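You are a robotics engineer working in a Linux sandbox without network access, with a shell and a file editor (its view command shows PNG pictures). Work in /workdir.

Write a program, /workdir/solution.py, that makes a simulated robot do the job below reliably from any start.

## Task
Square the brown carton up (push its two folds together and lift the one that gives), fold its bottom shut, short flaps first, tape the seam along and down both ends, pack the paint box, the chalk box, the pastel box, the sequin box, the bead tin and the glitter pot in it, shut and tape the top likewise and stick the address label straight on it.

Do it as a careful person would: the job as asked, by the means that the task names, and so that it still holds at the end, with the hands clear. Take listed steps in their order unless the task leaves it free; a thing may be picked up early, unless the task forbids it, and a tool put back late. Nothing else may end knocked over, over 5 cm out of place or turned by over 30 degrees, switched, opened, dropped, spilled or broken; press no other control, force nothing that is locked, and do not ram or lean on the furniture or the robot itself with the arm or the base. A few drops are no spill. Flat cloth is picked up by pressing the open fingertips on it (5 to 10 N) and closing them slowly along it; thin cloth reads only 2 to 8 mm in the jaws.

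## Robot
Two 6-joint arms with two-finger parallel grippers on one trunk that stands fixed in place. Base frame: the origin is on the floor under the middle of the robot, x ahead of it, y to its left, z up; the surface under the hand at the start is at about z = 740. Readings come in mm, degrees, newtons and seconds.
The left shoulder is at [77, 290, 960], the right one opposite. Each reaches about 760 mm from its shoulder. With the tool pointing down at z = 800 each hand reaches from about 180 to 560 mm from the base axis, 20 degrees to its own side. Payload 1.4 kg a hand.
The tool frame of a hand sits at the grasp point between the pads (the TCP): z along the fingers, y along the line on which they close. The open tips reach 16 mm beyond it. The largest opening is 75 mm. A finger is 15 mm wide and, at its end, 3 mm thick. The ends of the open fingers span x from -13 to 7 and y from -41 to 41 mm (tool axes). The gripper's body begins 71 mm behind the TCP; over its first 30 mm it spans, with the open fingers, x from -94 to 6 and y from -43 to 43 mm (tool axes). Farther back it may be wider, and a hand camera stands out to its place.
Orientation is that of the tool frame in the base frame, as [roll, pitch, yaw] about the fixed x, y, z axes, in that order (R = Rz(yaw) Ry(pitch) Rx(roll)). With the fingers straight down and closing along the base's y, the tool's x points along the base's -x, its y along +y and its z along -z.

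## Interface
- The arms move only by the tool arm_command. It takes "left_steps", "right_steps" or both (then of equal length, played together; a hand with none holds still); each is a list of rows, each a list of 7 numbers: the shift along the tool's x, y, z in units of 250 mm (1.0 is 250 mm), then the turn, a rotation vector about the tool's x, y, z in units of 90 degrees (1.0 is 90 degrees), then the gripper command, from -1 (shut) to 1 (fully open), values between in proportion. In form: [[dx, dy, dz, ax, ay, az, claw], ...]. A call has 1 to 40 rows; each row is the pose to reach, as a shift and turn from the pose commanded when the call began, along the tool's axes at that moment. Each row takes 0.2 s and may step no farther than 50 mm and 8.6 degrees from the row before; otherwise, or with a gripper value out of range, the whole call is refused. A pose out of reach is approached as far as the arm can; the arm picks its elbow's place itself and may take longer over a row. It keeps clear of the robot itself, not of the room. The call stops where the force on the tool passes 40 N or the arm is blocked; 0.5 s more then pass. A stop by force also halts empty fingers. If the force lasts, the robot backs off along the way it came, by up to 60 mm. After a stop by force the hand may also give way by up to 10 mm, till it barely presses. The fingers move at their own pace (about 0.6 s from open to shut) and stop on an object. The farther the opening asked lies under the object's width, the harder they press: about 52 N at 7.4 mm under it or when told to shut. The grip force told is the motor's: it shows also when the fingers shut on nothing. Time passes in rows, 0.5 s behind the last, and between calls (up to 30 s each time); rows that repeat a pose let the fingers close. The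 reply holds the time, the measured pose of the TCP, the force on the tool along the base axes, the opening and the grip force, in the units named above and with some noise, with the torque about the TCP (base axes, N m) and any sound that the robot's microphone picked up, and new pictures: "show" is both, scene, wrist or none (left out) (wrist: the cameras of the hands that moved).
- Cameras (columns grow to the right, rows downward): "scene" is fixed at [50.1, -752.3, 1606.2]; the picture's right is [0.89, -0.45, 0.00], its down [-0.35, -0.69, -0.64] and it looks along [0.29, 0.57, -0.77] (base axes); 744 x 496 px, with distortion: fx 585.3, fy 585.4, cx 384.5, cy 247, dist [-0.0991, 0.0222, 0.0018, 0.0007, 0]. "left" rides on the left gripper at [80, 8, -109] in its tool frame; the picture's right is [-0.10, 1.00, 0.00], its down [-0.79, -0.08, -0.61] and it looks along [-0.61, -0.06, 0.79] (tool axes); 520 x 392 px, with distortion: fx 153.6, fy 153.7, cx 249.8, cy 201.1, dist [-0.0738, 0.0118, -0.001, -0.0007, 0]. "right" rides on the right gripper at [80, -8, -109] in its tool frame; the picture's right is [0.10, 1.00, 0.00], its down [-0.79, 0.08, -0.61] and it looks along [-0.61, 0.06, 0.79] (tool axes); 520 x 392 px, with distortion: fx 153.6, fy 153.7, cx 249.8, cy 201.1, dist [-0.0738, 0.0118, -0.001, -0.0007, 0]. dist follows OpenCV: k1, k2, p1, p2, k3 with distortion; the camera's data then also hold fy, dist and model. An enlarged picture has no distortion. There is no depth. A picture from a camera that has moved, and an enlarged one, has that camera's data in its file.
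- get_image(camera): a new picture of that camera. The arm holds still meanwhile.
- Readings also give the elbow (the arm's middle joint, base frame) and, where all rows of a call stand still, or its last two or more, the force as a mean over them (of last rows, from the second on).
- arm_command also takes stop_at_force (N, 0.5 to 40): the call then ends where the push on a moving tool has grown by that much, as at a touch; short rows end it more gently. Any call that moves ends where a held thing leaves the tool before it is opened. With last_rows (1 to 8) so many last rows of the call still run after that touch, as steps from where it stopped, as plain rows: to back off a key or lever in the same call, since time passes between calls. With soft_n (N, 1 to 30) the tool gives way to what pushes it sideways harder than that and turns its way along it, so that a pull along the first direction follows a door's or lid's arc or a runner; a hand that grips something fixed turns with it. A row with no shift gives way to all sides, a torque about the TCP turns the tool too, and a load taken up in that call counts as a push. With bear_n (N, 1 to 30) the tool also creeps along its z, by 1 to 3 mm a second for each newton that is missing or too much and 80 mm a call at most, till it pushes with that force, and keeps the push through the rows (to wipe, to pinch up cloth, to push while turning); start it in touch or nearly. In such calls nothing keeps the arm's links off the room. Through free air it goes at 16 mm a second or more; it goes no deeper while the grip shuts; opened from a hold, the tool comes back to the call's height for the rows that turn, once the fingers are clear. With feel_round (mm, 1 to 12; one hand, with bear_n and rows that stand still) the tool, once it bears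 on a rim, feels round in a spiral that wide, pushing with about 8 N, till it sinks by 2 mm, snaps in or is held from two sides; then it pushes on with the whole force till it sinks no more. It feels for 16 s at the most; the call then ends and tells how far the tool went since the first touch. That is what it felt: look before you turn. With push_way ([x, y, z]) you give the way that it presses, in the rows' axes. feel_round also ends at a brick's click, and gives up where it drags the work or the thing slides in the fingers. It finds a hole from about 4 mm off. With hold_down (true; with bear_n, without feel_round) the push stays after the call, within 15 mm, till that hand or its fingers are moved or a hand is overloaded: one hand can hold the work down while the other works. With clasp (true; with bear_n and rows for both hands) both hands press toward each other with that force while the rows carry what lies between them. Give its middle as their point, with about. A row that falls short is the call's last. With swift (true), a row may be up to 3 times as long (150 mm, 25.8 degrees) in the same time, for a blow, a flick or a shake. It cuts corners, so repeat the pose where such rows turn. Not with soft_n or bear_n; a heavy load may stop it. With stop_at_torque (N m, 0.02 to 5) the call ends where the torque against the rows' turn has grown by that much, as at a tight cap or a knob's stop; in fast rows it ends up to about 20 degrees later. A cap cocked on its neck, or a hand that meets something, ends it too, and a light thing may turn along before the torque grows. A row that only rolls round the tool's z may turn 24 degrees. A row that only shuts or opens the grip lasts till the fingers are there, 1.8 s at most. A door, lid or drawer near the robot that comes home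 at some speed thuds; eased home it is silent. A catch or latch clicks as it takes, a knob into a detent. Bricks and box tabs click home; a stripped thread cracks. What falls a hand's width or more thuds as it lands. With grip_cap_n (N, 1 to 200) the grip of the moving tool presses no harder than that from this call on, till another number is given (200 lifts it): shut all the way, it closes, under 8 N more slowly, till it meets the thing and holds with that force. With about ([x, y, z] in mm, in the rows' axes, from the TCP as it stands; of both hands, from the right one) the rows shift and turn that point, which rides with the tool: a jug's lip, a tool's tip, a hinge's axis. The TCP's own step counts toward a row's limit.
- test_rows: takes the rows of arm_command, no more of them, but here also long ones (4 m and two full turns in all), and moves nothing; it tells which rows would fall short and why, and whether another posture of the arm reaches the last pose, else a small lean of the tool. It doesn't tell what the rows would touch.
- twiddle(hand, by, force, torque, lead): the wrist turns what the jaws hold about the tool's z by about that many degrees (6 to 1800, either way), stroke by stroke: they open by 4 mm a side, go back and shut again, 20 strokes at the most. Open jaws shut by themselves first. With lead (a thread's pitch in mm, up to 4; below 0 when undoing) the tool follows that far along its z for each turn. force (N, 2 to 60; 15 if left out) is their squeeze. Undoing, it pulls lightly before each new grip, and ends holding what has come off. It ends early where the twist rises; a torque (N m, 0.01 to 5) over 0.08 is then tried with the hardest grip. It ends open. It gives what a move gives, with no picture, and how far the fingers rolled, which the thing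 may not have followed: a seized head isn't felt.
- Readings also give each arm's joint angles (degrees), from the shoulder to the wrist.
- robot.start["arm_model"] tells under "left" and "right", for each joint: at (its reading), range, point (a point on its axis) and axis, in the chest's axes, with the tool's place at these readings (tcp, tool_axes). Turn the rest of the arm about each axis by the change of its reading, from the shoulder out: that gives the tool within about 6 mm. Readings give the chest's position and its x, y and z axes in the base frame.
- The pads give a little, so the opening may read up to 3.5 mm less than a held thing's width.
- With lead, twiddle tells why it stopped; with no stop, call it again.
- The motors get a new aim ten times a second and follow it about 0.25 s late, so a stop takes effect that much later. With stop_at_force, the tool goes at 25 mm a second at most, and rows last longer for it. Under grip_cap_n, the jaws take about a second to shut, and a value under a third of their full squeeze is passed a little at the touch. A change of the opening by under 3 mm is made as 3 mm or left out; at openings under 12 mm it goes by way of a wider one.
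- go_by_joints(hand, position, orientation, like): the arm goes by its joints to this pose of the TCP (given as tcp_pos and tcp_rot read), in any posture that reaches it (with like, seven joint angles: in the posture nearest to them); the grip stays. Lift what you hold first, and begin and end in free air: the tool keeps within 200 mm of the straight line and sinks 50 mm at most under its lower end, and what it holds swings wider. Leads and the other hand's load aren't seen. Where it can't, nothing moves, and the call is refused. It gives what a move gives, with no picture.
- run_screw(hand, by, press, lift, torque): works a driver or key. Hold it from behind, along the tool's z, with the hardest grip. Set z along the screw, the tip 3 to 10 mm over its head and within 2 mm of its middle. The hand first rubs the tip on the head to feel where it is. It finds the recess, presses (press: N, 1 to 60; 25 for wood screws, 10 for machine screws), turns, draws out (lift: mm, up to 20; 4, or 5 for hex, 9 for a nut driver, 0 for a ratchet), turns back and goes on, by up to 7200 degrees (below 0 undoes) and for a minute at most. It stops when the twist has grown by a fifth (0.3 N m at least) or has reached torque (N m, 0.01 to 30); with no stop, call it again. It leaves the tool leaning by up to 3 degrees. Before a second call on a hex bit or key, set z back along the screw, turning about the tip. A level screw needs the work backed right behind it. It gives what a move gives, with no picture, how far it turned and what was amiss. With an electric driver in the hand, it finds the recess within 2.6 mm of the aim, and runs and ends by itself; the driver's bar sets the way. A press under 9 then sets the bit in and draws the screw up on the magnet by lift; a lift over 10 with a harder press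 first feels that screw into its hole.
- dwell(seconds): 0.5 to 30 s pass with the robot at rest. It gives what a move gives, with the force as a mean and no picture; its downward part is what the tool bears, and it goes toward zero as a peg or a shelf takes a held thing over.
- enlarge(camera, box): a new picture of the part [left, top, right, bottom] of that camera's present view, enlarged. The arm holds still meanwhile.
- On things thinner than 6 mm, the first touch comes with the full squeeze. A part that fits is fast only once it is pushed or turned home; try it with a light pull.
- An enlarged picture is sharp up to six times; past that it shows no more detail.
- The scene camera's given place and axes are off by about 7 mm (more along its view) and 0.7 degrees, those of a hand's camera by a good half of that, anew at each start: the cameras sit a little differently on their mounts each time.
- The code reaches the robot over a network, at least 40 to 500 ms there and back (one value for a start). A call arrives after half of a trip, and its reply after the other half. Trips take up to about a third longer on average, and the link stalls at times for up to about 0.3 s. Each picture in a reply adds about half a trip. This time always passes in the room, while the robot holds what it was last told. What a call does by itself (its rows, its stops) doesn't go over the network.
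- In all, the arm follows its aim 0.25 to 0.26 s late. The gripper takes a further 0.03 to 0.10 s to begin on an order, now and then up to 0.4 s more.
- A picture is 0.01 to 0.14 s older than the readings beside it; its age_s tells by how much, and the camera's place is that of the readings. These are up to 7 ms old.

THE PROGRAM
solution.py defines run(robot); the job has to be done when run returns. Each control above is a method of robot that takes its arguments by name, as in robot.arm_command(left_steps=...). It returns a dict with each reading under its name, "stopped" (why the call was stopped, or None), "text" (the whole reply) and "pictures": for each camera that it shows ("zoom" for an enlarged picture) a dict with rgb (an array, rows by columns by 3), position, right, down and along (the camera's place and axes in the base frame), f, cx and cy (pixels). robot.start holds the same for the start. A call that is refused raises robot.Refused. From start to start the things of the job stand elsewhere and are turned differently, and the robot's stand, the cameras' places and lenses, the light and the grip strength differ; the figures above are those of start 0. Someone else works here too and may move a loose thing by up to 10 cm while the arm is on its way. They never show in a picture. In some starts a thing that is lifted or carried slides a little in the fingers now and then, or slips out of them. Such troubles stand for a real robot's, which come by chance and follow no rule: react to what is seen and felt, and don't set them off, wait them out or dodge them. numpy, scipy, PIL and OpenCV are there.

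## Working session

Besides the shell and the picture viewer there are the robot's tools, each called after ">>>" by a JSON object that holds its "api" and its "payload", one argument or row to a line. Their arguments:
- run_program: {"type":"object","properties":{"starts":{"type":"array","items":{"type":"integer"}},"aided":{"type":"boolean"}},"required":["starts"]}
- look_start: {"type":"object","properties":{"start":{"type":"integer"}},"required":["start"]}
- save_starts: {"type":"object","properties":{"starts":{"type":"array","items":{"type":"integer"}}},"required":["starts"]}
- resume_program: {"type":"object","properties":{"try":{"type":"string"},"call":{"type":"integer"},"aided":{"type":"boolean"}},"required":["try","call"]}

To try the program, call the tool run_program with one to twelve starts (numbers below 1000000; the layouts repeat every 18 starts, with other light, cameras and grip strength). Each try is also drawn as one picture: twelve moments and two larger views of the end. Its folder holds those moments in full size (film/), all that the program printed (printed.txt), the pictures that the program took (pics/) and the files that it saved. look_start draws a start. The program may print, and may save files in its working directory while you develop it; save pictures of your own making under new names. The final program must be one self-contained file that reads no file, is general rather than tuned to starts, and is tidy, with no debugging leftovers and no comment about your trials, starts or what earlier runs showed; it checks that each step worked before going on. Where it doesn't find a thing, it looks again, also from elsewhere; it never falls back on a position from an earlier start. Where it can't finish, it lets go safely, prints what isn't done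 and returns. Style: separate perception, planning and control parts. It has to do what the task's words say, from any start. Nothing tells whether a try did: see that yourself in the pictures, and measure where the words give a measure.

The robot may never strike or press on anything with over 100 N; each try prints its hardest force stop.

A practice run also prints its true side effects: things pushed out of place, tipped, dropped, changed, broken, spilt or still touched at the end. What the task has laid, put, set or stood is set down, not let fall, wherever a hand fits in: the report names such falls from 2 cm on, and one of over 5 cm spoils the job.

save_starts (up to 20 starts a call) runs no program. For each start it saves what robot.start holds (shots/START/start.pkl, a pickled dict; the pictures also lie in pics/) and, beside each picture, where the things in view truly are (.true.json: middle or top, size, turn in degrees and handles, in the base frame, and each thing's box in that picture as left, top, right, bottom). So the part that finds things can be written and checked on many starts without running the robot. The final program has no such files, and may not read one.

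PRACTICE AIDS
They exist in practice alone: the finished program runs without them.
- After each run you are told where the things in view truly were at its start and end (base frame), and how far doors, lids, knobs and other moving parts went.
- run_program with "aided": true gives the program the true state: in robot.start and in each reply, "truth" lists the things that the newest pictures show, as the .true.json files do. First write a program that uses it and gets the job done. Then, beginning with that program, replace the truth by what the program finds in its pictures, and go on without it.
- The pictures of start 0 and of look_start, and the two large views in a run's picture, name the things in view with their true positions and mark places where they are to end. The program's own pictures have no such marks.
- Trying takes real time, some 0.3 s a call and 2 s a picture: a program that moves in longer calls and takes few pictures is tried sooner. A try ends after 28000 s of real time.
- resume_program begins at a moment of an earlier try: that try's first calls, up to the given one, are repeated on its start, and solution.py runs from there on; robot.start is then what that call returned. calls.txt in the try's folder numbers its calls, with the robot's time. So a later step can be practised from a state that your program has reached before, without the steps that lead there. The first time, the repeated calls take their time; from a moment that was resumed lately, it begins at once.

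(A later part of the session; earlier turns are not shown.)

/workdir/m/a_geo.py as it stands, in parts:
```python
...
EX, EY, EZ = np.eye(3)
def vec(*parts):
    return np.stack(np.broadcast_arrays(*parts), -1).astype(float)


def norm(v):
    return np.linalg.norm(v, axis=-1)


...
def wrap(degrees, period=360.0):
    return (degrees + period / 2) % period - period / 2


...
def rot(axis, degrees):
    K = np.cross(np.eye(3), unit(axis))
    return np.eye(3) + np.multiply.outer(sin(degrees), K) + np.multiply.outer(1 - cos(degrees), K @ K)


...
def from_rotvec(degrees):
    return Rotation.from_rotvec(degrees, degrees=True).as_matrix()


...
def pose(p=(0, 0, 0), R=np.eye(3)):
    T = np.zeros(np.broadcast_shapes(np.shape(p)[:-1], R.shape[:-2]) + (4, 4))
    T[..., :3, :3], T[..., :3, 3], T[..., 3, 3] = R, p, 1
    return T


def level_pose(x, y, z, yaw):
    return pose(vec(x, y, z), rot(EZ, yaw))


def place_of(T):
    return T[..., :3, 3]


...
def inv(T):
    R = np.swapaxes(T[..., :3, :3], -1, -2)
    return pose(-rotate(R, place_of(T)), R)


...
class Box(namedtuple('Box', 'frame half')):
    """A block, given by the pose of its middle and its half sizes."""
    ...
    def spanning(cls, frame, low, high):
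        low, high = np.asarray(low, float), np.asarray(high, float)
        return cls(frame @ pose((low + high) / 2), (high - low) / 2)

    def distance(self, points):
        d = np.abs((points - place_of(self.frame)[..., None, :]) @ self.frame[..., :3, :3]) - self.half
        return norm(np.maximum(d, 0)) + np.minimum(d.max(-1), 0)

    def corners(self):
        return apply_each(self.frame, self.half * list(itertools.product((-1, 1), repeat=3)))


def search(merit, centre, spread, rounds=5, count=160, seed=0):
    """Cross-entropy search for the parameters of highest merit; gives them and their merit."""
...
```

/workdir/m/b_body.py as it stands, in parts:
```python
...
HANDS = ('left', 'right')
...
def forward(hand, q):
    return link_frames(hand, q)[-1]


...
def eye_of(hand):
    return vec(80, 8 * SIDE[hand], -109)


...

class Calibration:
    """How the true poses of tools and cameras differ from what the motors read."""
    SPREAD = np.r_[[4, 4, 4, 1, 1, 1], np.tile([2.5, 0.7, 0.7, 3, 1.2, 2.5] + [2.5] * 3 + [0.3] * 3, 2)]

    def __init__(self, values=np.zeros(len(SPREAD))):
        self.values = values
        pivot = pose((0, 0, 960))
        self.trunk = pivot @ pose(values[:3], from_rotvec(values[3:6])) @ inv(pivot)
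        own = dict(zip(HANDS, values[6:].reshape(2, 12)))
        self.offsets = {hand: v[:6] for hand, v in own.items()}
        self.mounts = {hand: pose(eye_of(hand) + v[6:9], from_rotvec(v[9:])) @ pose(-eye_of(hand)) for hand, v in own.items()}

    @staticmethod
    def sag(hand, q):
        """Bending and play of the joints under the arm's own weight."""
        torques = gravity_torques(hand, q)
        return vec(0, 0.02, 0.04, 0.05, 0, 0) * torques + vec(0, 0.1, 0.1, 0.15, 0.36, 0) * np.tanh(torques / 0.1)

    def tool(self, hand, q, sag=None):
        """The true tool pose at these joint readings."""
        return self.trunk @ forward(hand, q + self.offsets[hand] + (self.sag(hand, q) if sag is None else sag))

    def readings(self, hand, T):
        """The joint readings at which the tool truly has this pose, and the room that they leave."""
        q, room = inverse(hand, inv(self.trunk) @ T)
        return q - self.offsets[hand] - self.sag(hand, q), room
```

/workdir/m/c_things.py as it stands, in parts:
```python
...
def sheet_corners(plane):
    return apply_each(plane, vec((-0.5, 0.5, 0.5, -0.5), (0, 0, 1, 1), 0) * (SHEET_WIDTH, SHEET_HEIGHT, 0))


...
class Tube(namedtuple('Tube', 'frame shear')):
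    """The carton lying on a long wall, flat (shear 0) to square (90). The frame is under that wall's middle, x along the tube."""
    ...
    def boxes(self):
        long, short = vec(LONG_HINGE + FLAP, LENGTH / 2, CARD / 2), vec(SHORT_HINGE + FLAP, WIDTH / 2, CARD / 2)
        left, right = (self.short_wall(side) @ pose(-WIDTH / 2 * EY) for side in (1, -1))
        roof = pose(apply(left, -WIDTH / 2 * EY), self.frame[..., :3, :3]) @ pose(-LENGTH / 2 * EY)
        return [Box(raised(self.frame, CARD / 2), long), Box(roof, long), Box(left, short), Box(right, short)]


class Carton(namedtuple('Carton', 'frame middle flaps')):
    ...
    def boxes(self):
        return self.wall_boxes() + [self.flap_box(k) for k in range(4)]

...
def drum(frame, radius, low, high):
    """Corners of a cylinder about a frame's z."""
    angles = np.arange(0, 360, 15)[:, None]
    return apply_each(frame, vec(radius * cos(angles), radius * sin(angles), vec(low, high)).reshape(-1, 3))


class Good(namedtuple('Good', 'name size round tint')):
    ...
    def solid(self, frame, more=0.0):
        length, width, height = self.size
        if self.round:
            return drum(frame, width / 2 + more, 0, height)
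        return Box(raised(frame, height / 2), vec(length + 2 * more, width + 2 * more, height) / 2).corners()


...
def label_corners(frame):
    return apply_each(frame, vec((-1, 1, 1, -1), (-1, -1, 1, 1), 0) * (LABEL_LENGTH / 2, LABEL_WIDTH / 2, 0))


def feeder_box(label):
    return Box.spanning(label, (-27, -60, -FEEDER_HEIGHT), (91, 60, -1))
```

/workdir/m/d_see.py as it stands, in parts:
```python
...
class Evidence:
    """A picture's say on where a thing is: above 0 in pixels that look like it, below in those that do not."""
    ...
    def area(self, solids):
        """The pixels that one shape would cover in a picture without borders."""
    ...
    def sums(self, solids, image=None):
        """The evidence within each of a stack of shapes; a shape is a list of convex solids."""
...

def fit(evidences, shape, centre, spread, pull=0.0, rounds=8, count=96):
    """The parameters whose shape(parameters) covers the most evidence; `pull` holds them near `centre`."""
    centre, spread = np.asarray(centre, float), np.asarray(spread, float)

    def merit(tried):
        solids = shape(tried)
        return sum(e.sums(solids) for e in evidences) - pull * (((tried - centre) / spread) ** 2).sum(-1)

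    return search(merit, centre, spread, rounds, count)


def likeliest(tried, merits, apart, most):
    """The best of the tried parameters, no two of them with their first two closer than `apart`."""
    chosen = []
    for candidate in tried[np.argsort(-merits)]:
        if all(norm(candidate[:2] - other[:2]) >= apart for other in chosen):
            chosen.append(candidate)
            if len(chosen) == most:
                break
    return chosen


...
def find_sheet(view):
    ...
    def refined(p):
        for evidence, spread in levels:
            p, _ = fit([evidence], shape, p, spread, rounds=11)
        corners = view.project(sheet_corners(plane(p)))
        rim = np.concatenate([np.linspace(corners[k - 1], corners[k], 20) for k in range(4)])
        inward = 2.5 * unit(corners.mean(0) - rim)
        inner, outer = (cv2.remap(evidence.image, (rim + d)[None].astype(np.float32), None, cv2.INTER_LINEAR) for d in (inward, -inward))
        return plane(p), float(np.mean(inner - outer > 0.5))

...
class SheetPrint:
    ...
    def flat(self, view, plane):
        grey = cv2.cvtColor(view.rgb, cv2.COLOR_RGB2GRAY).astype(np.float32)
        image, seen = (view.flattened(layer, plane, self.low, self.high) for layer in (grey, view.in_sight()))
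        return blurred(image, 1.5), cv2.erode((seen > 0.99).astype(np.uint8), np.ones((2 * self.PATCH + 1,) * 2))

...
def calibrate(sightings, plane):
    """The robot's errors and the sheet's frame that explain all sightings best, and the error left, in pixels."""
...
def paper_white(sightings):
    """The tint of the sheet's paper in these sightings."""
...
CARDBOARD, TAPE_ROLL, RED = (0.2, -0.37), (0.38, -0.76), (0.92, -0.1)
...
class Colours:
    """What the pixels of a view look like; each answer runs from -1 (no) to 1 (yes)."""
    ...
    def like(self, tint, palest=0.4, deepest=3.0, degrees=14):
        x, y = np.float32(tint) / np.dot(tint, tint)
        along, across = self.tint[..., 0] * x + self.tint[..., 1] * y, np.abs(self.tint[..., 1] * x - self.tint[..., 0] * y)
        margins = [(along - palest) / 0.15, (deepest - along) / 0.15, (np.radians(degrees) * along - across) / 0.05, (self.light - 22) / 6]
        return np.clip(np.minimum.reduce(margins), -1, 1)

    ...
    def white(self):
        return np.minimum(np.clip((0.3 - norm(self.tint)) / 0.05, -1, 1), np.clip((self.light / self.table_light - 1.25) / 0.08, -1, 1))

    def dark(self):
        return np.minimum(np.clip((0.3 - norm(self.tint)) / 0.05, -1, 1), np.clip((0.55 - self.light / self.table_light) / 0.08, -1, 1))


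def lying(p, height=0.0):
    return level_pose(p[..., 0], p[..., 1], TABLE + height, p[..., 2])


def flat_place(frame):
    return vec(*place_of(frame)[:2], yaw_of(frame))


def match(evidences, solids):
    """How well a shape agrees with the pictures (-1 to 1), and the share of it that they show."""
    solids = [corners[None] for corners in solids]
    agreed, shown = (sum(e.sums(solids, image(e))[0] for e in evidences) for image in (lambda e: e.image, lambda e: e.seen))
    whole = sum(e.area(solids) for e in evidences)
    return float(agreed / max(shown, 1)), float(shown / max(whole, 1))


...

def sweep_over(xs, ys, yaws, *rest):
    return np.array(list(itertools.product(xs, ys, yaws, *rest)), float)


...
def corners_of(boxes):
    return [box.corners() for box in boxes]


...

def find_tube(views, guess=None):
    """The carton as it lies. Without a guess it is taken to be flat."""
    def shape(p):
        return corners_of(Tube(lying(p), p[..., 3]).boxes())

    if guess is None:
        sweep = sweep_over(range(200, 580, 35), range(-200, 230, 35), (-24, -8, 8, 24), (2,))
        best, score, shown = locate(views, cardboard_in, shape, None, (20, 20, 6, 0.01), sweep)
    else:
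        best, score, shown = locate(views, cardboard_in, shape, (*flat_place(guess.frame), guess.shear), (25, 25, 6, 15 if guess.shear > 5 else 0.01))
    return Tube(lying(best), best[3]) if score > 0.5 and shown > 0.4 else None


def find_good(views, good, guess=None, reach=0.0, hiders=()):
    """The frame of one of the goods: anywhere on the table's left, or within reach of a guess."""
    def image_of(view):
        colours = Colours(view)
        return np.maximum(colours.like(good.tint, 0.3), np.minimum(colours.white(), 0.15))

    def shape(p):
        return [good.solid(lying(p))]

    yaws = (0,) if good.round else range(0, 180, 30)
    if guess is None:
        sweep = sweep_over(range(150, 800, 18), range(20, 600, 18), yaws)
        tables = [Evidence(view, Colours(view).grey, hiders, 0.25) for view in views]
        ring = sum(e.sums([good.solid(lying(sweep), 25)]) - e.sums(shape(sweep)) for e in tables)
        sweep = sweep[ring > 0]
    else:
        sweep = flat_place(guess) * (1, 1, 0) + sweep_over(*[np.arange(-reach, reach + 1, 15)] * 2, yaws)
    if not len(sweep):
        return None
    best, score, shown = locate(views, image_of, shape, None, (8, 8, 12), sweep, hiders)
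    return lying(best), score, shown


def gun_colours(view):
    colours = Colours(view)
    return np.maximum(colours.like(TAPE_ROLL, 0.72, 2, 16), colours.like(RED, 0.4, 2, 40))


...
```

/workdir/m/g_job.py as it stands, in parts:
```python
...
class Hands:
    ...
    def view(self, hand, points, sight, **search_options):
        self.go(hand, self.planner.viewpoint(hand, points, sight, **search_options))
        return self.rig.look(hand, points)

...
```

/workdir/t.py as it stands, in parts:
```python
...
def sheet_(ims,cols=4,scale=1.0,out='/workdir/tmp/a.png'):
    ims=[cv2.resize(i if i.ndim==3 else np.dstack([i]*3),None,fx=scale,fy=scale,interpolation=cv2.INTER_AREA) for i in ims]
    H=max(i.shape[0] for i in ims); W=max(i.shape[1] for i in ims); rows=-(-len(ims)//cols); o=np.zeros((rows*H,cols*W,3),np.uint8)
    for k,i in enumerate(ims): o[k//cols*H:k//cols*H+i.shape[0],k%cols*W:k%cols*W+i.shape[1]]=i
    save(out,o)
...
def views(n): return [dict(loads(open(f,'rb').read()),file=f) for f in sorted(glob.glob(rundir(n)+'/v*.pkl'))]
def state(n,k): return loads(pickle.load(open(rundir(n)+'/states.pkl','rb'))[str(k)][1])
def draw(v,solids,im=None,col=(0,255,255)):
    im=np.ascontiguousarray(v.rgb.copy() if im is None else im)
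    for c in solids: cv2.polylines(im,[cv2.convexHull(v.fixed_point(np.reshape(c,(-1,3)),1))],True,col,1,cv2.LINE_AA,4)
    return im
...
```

View /workdir/tmp/a.png

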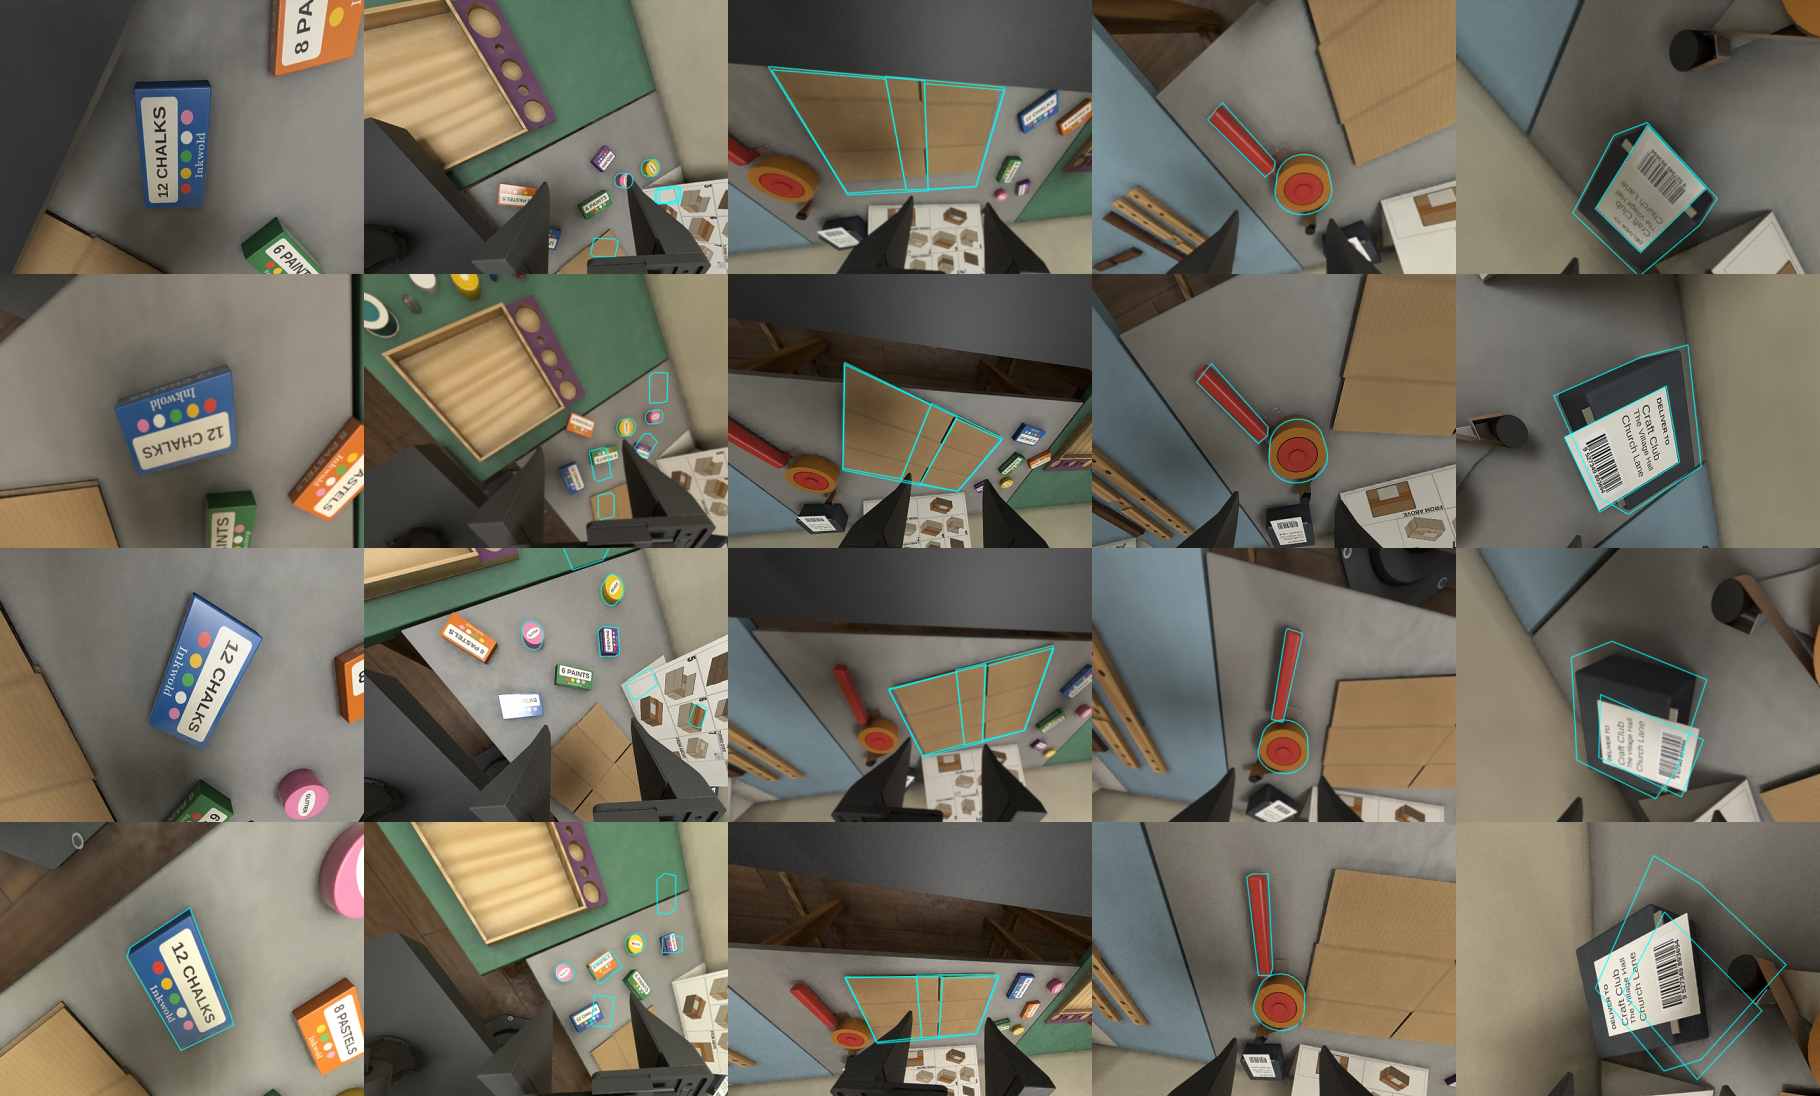

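```bash
cd /workdir && python3 - <<'E'
s=open('/workdir/m/d_see.py').read()
a=s.index('def fit(evidences'); b=s.index('def likeliest')
s=s[:a]+'''def covering(evidences, shape):
    """The merit of parameters: the evidence that their shape covers."""
    def merit(tried):
        solids = shape(tried)
        return sum(e.sums(solids) for e in evidences)
    return merit


'''+s[b:]
s=s.replace("p, _ = fit([evidence], shape, p, spread, rounds=11)","p, _ = search(covering([evidence], shape), p, spread, 11, 96)")
a=s.index('def match(evidences'); b=s.index('def sweep_over')
s=s[:a]+'''Found = namedtuple('Found', 'value agreement shown')  # agreement with the pictures, -1 to 1; share of the shape in them


def locate(views, terms, starts, spread, hiders=(), pull=0.0):
    """The parameters that fit the views best, searched for near the likeliest of `starts`.

    Each term is a function that marks pixels of a view, and one that gives the shape which should cover them.
    `pull` holds the parameters near the first start.
    """
    starts, spread = np.atleast_2d(starts).astype(float), np.asarray(spread, float)
    images = [[marks(view) for view in views] for marks, _ in terms]
    rough, fine = ([[Evidence(view, image, hiders, scale) for view, image in zip(views, some)] for some in images] for scale in (0.25, 0.75))

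    def merit_by(evidences):
        merits = [covering(some, shape) for some, (_, shape) in zip(evidences, terms)]
        return lambda tried: sum(merit(tried) for merit in merits) - pull * (((tried - starts[0]) / spread) ** 2).sum(-1)

    found = [search(merit_by(rough), start, spread, 9, 96) for start in likeliest(starts, merit_by(rough)(starts), 30, 3)]
    best, _ = search(merit_by(fine), max(found, key=lambda f: f[1])[0], spread / 5, 7, 64)
    solids = terms[0][1](best[None])
    agreed, shown = (sum(e.sums(solids, getattr(e, layer))[0] for e in fine[0]) for layer in ('image', 'seen'))
    return Found(best, float(agreed / max(shown, 1)), float(shown / max(sum(e.area(solids) for e in fine[0]), 1)))


def closed(image, view, millimetres):
    """The image with its dark gaps filled, up to about this size at a hand's distance."""
    size = int(millimetres * view.matrix[0, 0] / 300) // 2 * 2 + 3
    return cv2.morphologyEx(image.astype(np.float32), cv2.MORPH_CLOSE, cv2.getStructuringElement(cv2.MORPH_ELLIPSE, (size, size)))


'''+s[b:]
a=s.index('def find_tube(')
s=s[:a]+'''def find_tube(views, guess=None):
    """The carton as it lies. Without a guess it is taken to be flat."""
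    terms = [(cardboard_in, lambda p: corners_of(Tube(lying(p), p[..., 3]).boxes()))]
    if guess is None:
        found = locate(views, terms, sweep_over(range(200, 580, 35), range(-200, 230, 35), (-24, -8, 8, 24), (2,)), (20, 20, 6, 0.01))
    else:
        found = locate(views, terms, (*flat_place(guess.frame), guess.shear), (25, 25, 6, 15 if guess.shear > 5 else 0.01))
    return found._replace(value=Tube(lying(found.value), found.value[3]))


def find_good(views, good, guess=None, reach=0.0, hiders=()):
    """The frame of one of the goods: anywhere on the table's left, or within reach of a guess."""
    def its_look(view):
        colours = Colours(view)
        own = colours.like(good.tint, 0.35)
        return np.maximum(own, np.minimum(closed(np.maximum(own, colours.white()), view, 12), 0.6))

    def shape(p, more=0.0):
        return [good.solid(lying(p), more)]

    places = sweep_over(range(150, 800, 15), range(0, 620, 15), (0,))
    if guess is not None:
        places = flat_place(guess) * (1, 1, 0) + sweep_over(*[np.arange(-reach, reach + 1, 12)] * 2, (0,))
    colours = [Colours(view) for view in views]
    own, table = ([Evidence(view, marks(c), hiders, 0.25) for view, c in zip(views, colours)]
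                  for marks in (lambda c: np.maximum(c.like(good.tint, 0.55), 0), lambda c: np.maximum(c.table(), 0)))
    within, around = (lambda p, r=r: [drum(lying(p), r, 0, good.size[2])] for r in (good.size[0] / 2, good.size[0] / 2 + 25))
    coloured = 2 * covering(own, within)(places) - covering(own, around)(places)
    ring = covering(table, around)(places) - covering(table, within)(places)
    place = places[np.argmax(np.minimum(coloured, 1.5 * ring))]
    starts = place + sweep_over((-12, 0, 12), (-12, 0, 12), (0,) if good.round else range(0, 180, 15))
    found = locate(views, [(its_look, shape)], starts, (7, 7, 10), hiders)
    best = found.value[None]
    share = covering(own, shape)(best)[0] / max(sum(e.sums(shape(best), e.seen)[0] for e in own), 1)
    return Found(lying(found.value), min(found.agreement, 4 * share), found.shown)


def gun_colours(view):
    colours = Colours(view)
    return closed(np.maximum(colours.like(TAPE_ROLL, 0.72, 2, 16), colours.like(RED, 0.4, 2, 40)), view, 3)


def gun_solids(frame):
    return [drum(frame @ ROLL, ROLL_RADIUS, -TAPE_WIDTH / 2, TAPE_WIDTH / 2), Box.spanning(frame, *HANDLE).corners()]


def find_gun(views, guess=None, hiders=()):
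    """The frame of the tape gun as it lies."""
    def frame(p):
        return lying(p, GUN_LYING) @ inv(ROLL)

    if guess is None:
        starts = sweep_over(range(250, 700, 25), range(-650, -150, 25), range(-45, 120, 15))
    else:
        starts = flat_place(guess @ ROLL) + sweep_over(range(-120, 121, 20), range(-120, 121, 20), range(-45, 46, 15))
    found = locate(views, [(gun_colours, lambda p: gun_solids(frame(p)))], starts, (12, 12, 8), hiders)
    return found._replace(value=frame(found.value))


def find_label(views, guess=None, hiders=()):
    """The frame of the label on its feeder."""
    def light(view):
        colours = Colours(view)
        return np.minimum(closed(-colours.dark(), view, 10), np.clip((0.25 - norm(closed(colours.tint, view, 0))) / 0.05, -1, 1))

    def frame(p):
        return lying(p, FEEDER_HEIGHT)

    if guess is None:
        starts = sweep_over(range(500, 860, 20), range(-650, -180, 20), range(-40, 41, 20))
    else:
        starts = flat_place(guess) * (1, 1, 0) + sweep_over(range(-120, 121, 15), range(-120, 121, 15), range(-45, 46, 15))
    terms = [(lambda view: 2 * light(view), lambda p: [label_corners(frame(p))]),
             (lambda view: Colours(view).dark(), lambda p: [feeder_box(frame(p)).corners()])]
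    found = locate(views, terms, starts, (10, 10, 8), hiders)
    return Found(frame(found.value), found.agreement / 2, found.shown)


'''
s=s.replace('''    def dark(self):
        return np.minimum(np.clip((0.3 - norm(self.tint)) / 0.05, -1, 1), np.clip((0.55 - self.light / self.table_light) / 0.08, -1, 1))
''','''    def dark(self):
        return np.minimum(np.clip((0.12 - self.tint[..., 0]) / 0.05, -1, 1), np.clip((0.5 - self.light / self.table_light) / 0.1, -1, 1))

    def table(self):
        return np.minimum.reduce([self.grey, -self.white(), -self.dark()])
''')
open('/workdir/m/d_see.py','w').write(s)

s=open('/workdir/m/b_body.py').read()
a=s.index('class Calibration:'); b=s.index('    @staticmethod\n    def sag')
s=s[:a]+'''class Calibration:
    """How the true poses of tools and cameras differ from what the motors read.

    For each arm: the joints' offsets, the error left at the TCP in a usual posture, the base's tilt, and the camera's shift and turn.
    """
    SPREAD = np.tile([1, 0.7, 0.7, 3, 1.2, 2.5] + [5, 5, 4] + [0.5, 0.5] + [2.5] * 3 + [0.3] * 3, 2)
    USUAL = vec(20, 20, 95, 65, 90, 20)

    def __init__(self, values=np.zeros(len(SPREAD))):
        self.values, self.offsets, self.bases, self.mounts = values, {}, {}, {}
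        for hand, v in zip(HANDS, values.reshape(2, -1)):
            read, true = (pose(place_of(forward(hand, self.USUAL + offsets))) for offsets in (0, v[:6]))
            self.offsets[hand] = v[:6]
            self.bases[hand] = read @ pose(v[6:9], from_rotvec((*v[9:11], 0))) @ inv(true)
            self.mounts[hand] = pose(eye_of(hand) + v[11:14], from_rotvec(v[14:])) @ pose(-eye_of(hand))

'''+s[b:]
s=s.replace("self.trunk @ forward","self.bases[hand] @ forward").replace("inv(self.trunk) @ T","inv(self.bases[hand]) @ T")
open('/workdir/m/b_body.py','w').write(s)
E
cat > tmp/p5.py <<'E'
from t import *
np.set_printoptions(precision=1)
ims=[]
for s in (0,4,5,7):
    job=state((48,s),'x')[0]; S=[x for x in job.sightings if x]; cal,sheet,err=calibrate(S,job.sheet)
    print(s,'err %.2f'%err,sheet[:3,3],'lean %.2f'%np.degrees(np.arcsin(sheet[2,2])),*['\n     '+str(v) for v in cal.values.reshape(2,-1)]); pickle.dump((cal.values,sheet),open(f'tmp/cal48_{s}.pkl','wb'))
    W={h:paper_white([x for x in S if x[0].hand==h]) for h in HANDS}; D=views((48,s)); T={}
    for d in D:
        v=d['view']; v.white=W[v.hand]; v.pose=cal.tool(v.hand,v.q,v.sag)@cal.mounts[v.hand]@v.mount; T.update(d['truth'])
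    V=[d['view'] for d in D]; pairs=[]; t0=time.time(); sol=[]; hid=[sheet_corners(sheet)]
    for k,g in enumerate(GOODS):
        r=find_good([V[-11]],g,hiders=hid); F,sc,sh=find_good([V[-10+k]],g,level_pose(*T[g.name]['centre'],0),60); sol.append(g.solid(r[0]))
        pairs.append((g.name,flat_place(F),vec(*T[g.name]['centre'][:2],T[g.name]['yaw']),'%.2f %.2f wide %.2f %.2f %s'%(sc,sh,r[1],r[2],(r[0]-F)[:2,3])))
        if k==1: ims.append(draw(V[-9],[g.solid(F)]))
    ims.append(draw(V[-11],sol))
    tb=find_tube([V[-4]])[0]; k=T['brown carton']; pairs.append(('tube',flat_place(tb.frame),vec(*k['centre'][:2],k['yaw']+90),''))
    G0=find_gun([V[-3]]); G,sc,sh=find_gun([V[-2]],G0[0]); k=T['red tape gun']; pairs.append(('gun',flat_place(G@pose((-141.5,50.5,0))),vec(*k['centre'][:2],k['yaw']),'%.2f %.2f %s'%(sc,sh,(G0[0]-G)[:2,3])))
    L0=find_label([V[-3]],hiders=hid); L,sc,sh=find_label([V[-1]],L0[0]); k=T['address label']; pairs.append(('label',flat_place(L),vec(*k['centre'][:2],k['yaw']+90),'%.2f %.2f %s %.2f'%(sc,sh,(L0[0]-L)[:2,3],L0[1]))); ims.append(draw(V[-1],[label_corners(L),feeder_box(L).corners()]))
    A=np.array([p[1] for p in pairs]); B=np.array([p[2] for p in pairs])
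    f=lambda x:(A[:,:2]@rot(EZ,x[2])[:2,:2].T+x[:2]-B[:,:2])
    x=least_squares(lambda x:f(x).ravel(),np.zeros(3),loss='soft_l1').x
    print(s,'gauge',x,'%.0fs'%(time.time()-t0))
    for p,e in zip(pairs,f(x)): print('   ',p[0][:6],e,'%.1f'%wrap(p[1][2]+x[2]-p[2][2],180),p[3])
sheet_(ims,6,0.6)
E
./py tmp/p5.py
```

```text
0 err 0.18 [ 539.1 -148.5  741. ] lean 30.10 
     [ 0.   0.1  0.3  2.8  1.4 -5.8 -0.1  1.4 -2.2  0.  -0.4  2.3  4.2  2.3 -0.1  0.2 -0. ] 
     [ 0.   0.1  0.1 -2.5 -0.9  1.9  0.1 -1.2 -1.   0.1 -0.6  3.   0.2  1.7 -0.2  0.6  0. ]
0 gauge [ 1.7  6.1 -0.4] 4s
    paint  [ 0.2 -0.2] -0.4 0.60 0.96 wide 0.54 0.66 [1.2 0.5]
    chalk  [-0.6  0.5] -0.1 0.59 0.96 wide -0.39 0.52 [-9.6 -6.5]
    pastel [-0.6 -0.2] -0.0 0.39 0.94 wide 0.01 0.93 [ 12.4 328.4]
    sequin [-0.5 -0.6] -1.2 0.69 0.93 wide 0.65 0.58 [-1.9 -9.4]
    bead t [ 0.2 -3. ] 60.0 0.74 0.95 wide 0.67 0.82 [-5.1  4.6]
    glitte [ 0.1 -1.1] -68.7 0.78 0.95 wide 0.00 0.46 [-23.8  71.8]
    tube [53.9  3.5] -1.5 
    gun [2.2 0.2] -1.4 0.67 0.91 [-0.3 -3.1]
    label [-116.9   27.1] 59.8 0.96 0.97 [104.2 -22.4] 0.92
4 err 0.16 [ 641.2 -166.1  741. ] lean 30.14 
     [-0.   0.2 -0.1  2.   0.3  0.4 -0.6  1.5 -1.7  0.  -0.9 -2.5 -1.   0.5  0.1  0.2  0. ] 
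     [-0.2 -0.2  0.5  1.  -0.9 -1.7  0.6 -1.5 -1.1  0.2 -0.4  3.8 -1.2  1.1  0.1  0.3  0. ]
4 gauge [ 1.4 -1.5  0. ] 4s
    paint  [-0.9 -1. ] 0.0 0.62 0.95 wide 0.34 0.93 [-14.3   7.5]
    chalk  [ 1.8 -2.6] -0.2 0.45 0.96 wide 0.36 0.87 [ -4.6 -14.1]
    pastel [0.3 0.6] -1.5 0.55 0.96 wide 0.22 0.86 [  5.6 -27.7]
    sequin [-0.9 -1.8] 0.9 0.65 0.95 wide 0.53 0.88 [12.8 13.6]
    bead t [ 0.3 -0. ] -67.2 0.75 0.95 wide 0.79 0.83 [-8.6 -1.3]
    glitte [-1.5 -2.5] 2.9 0.81 0.94 wide 0.86 0.85 [-8.9  3.6]
    tube [1.  3.6] -0.8 
    gun [4.7 4.4] -0.8 0.68 0.91 [ 0.5 -7.7]
    label [-71.   80.8] 62.2 0.87 0.84 [ 65.8 -77.6] 0.99
5 err 0.19 [567.4  19.2 741. ] lean 30.18 
     [-0.3  0.7  0.4  4.4  0.  -1.   1.3  0.3 -1.3 -0.3 -1.1 -1.5  0.5  3.1 -0.4 -0.1 -0. ] 
     [ 0.1  0.1  0.5 -5.7 -0.8  1.2 -1.3 -0.1 -1.6 -0.3 -0.8  0.   1.4  2.5 -0.1 -0.2 -0. ]
5 gauge [ 1.1  7.2 -0. ] 4s
    paint  [0.5 2.2] -0.3 0.53 0.96 wide 0.49 0.86 [-1.7 -0.5]
    chalk  [-1.1  0.8] 0.7 0.53 0.96 wide 0.01 0.77 [ 0.3 -4.5]
    pastel [0.5 0.4] -0.4 0.59 0.96 wide 0.58 0.86 [-1.7  0.2]
    sequin [ 0.2 -1.1] -0.4 0.61 0.96 wide 0.20 0.10 [-160.2  259.3]
    bead t [-0.2  1.1] -23.4 0.75 0.96 wide 0.71 0.83 [-3.6 -1.7]
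    glitte [-1.7 -0.6] -24.7 0.79 0.95 wide 0.77 0.83 [0.2 1.7]
    tube [  1.6 -12. ] 0.1 
    gun [1.8 0.8] 0.6 0.71 0.90 [ 0.1 -2.8]
    label [-105.4  -74. ] -4.6 0.76 0.84 [93. 73.] 0.99
7 err 0.13 [702.1 -90.9 741. ] lean 30.14 
     [ 0.2  0.3 -0.2 -1.2  1.3  0.8  0.2 -1.4  0.   0.2 -0.7  0.3  1.8 -0.7 -0.3 -0.1 -0.1] 
     [ 0.2  0.2  0.6 -1.8 -0.3  0.1 -0.1  1.4 -0.5  0.3 -0.9 -2.9 -0.9  3.4 -0.3  0.   0. ]
7 gauge [ 2.2 -3.6  0. ] 5s
    paint  [0.7 1. ] -0.3 0.53 0.96 wide 0.48 0.92 [-9.7 32. ]
    chalk  [-0.7 -1.2] -0.1 0.53 0.95 wide 0.42 0.90 [ 8.9 -3.2]
    pastel [0.2 0.7] 0.1 0.62 0.95 wide 0.58 0.94 [-7.6 -9.7]
    sequin [-0.5 -1.7] -0.3 0.69 0.94 wide 0.73 0.90 [-18.6  10.3]
    bead t [0.2 0.4] 34.9 0.73 0.95 wide 0.80 0.87 [-1.1  2.8]
    glitte [-1.2 -0.4] -21.1 0.69 0.93 wide 0.82 0.84 [0.2 0.4]
    tube [2.2 4.5] -0.9 
    gun [4.8 0.4] -0.3 0.72 0.91 [-2.3  0.2]
    label [-73.1 -61.2] -20.5 0.91 0.86 [58.8 59.3] 0.96
```

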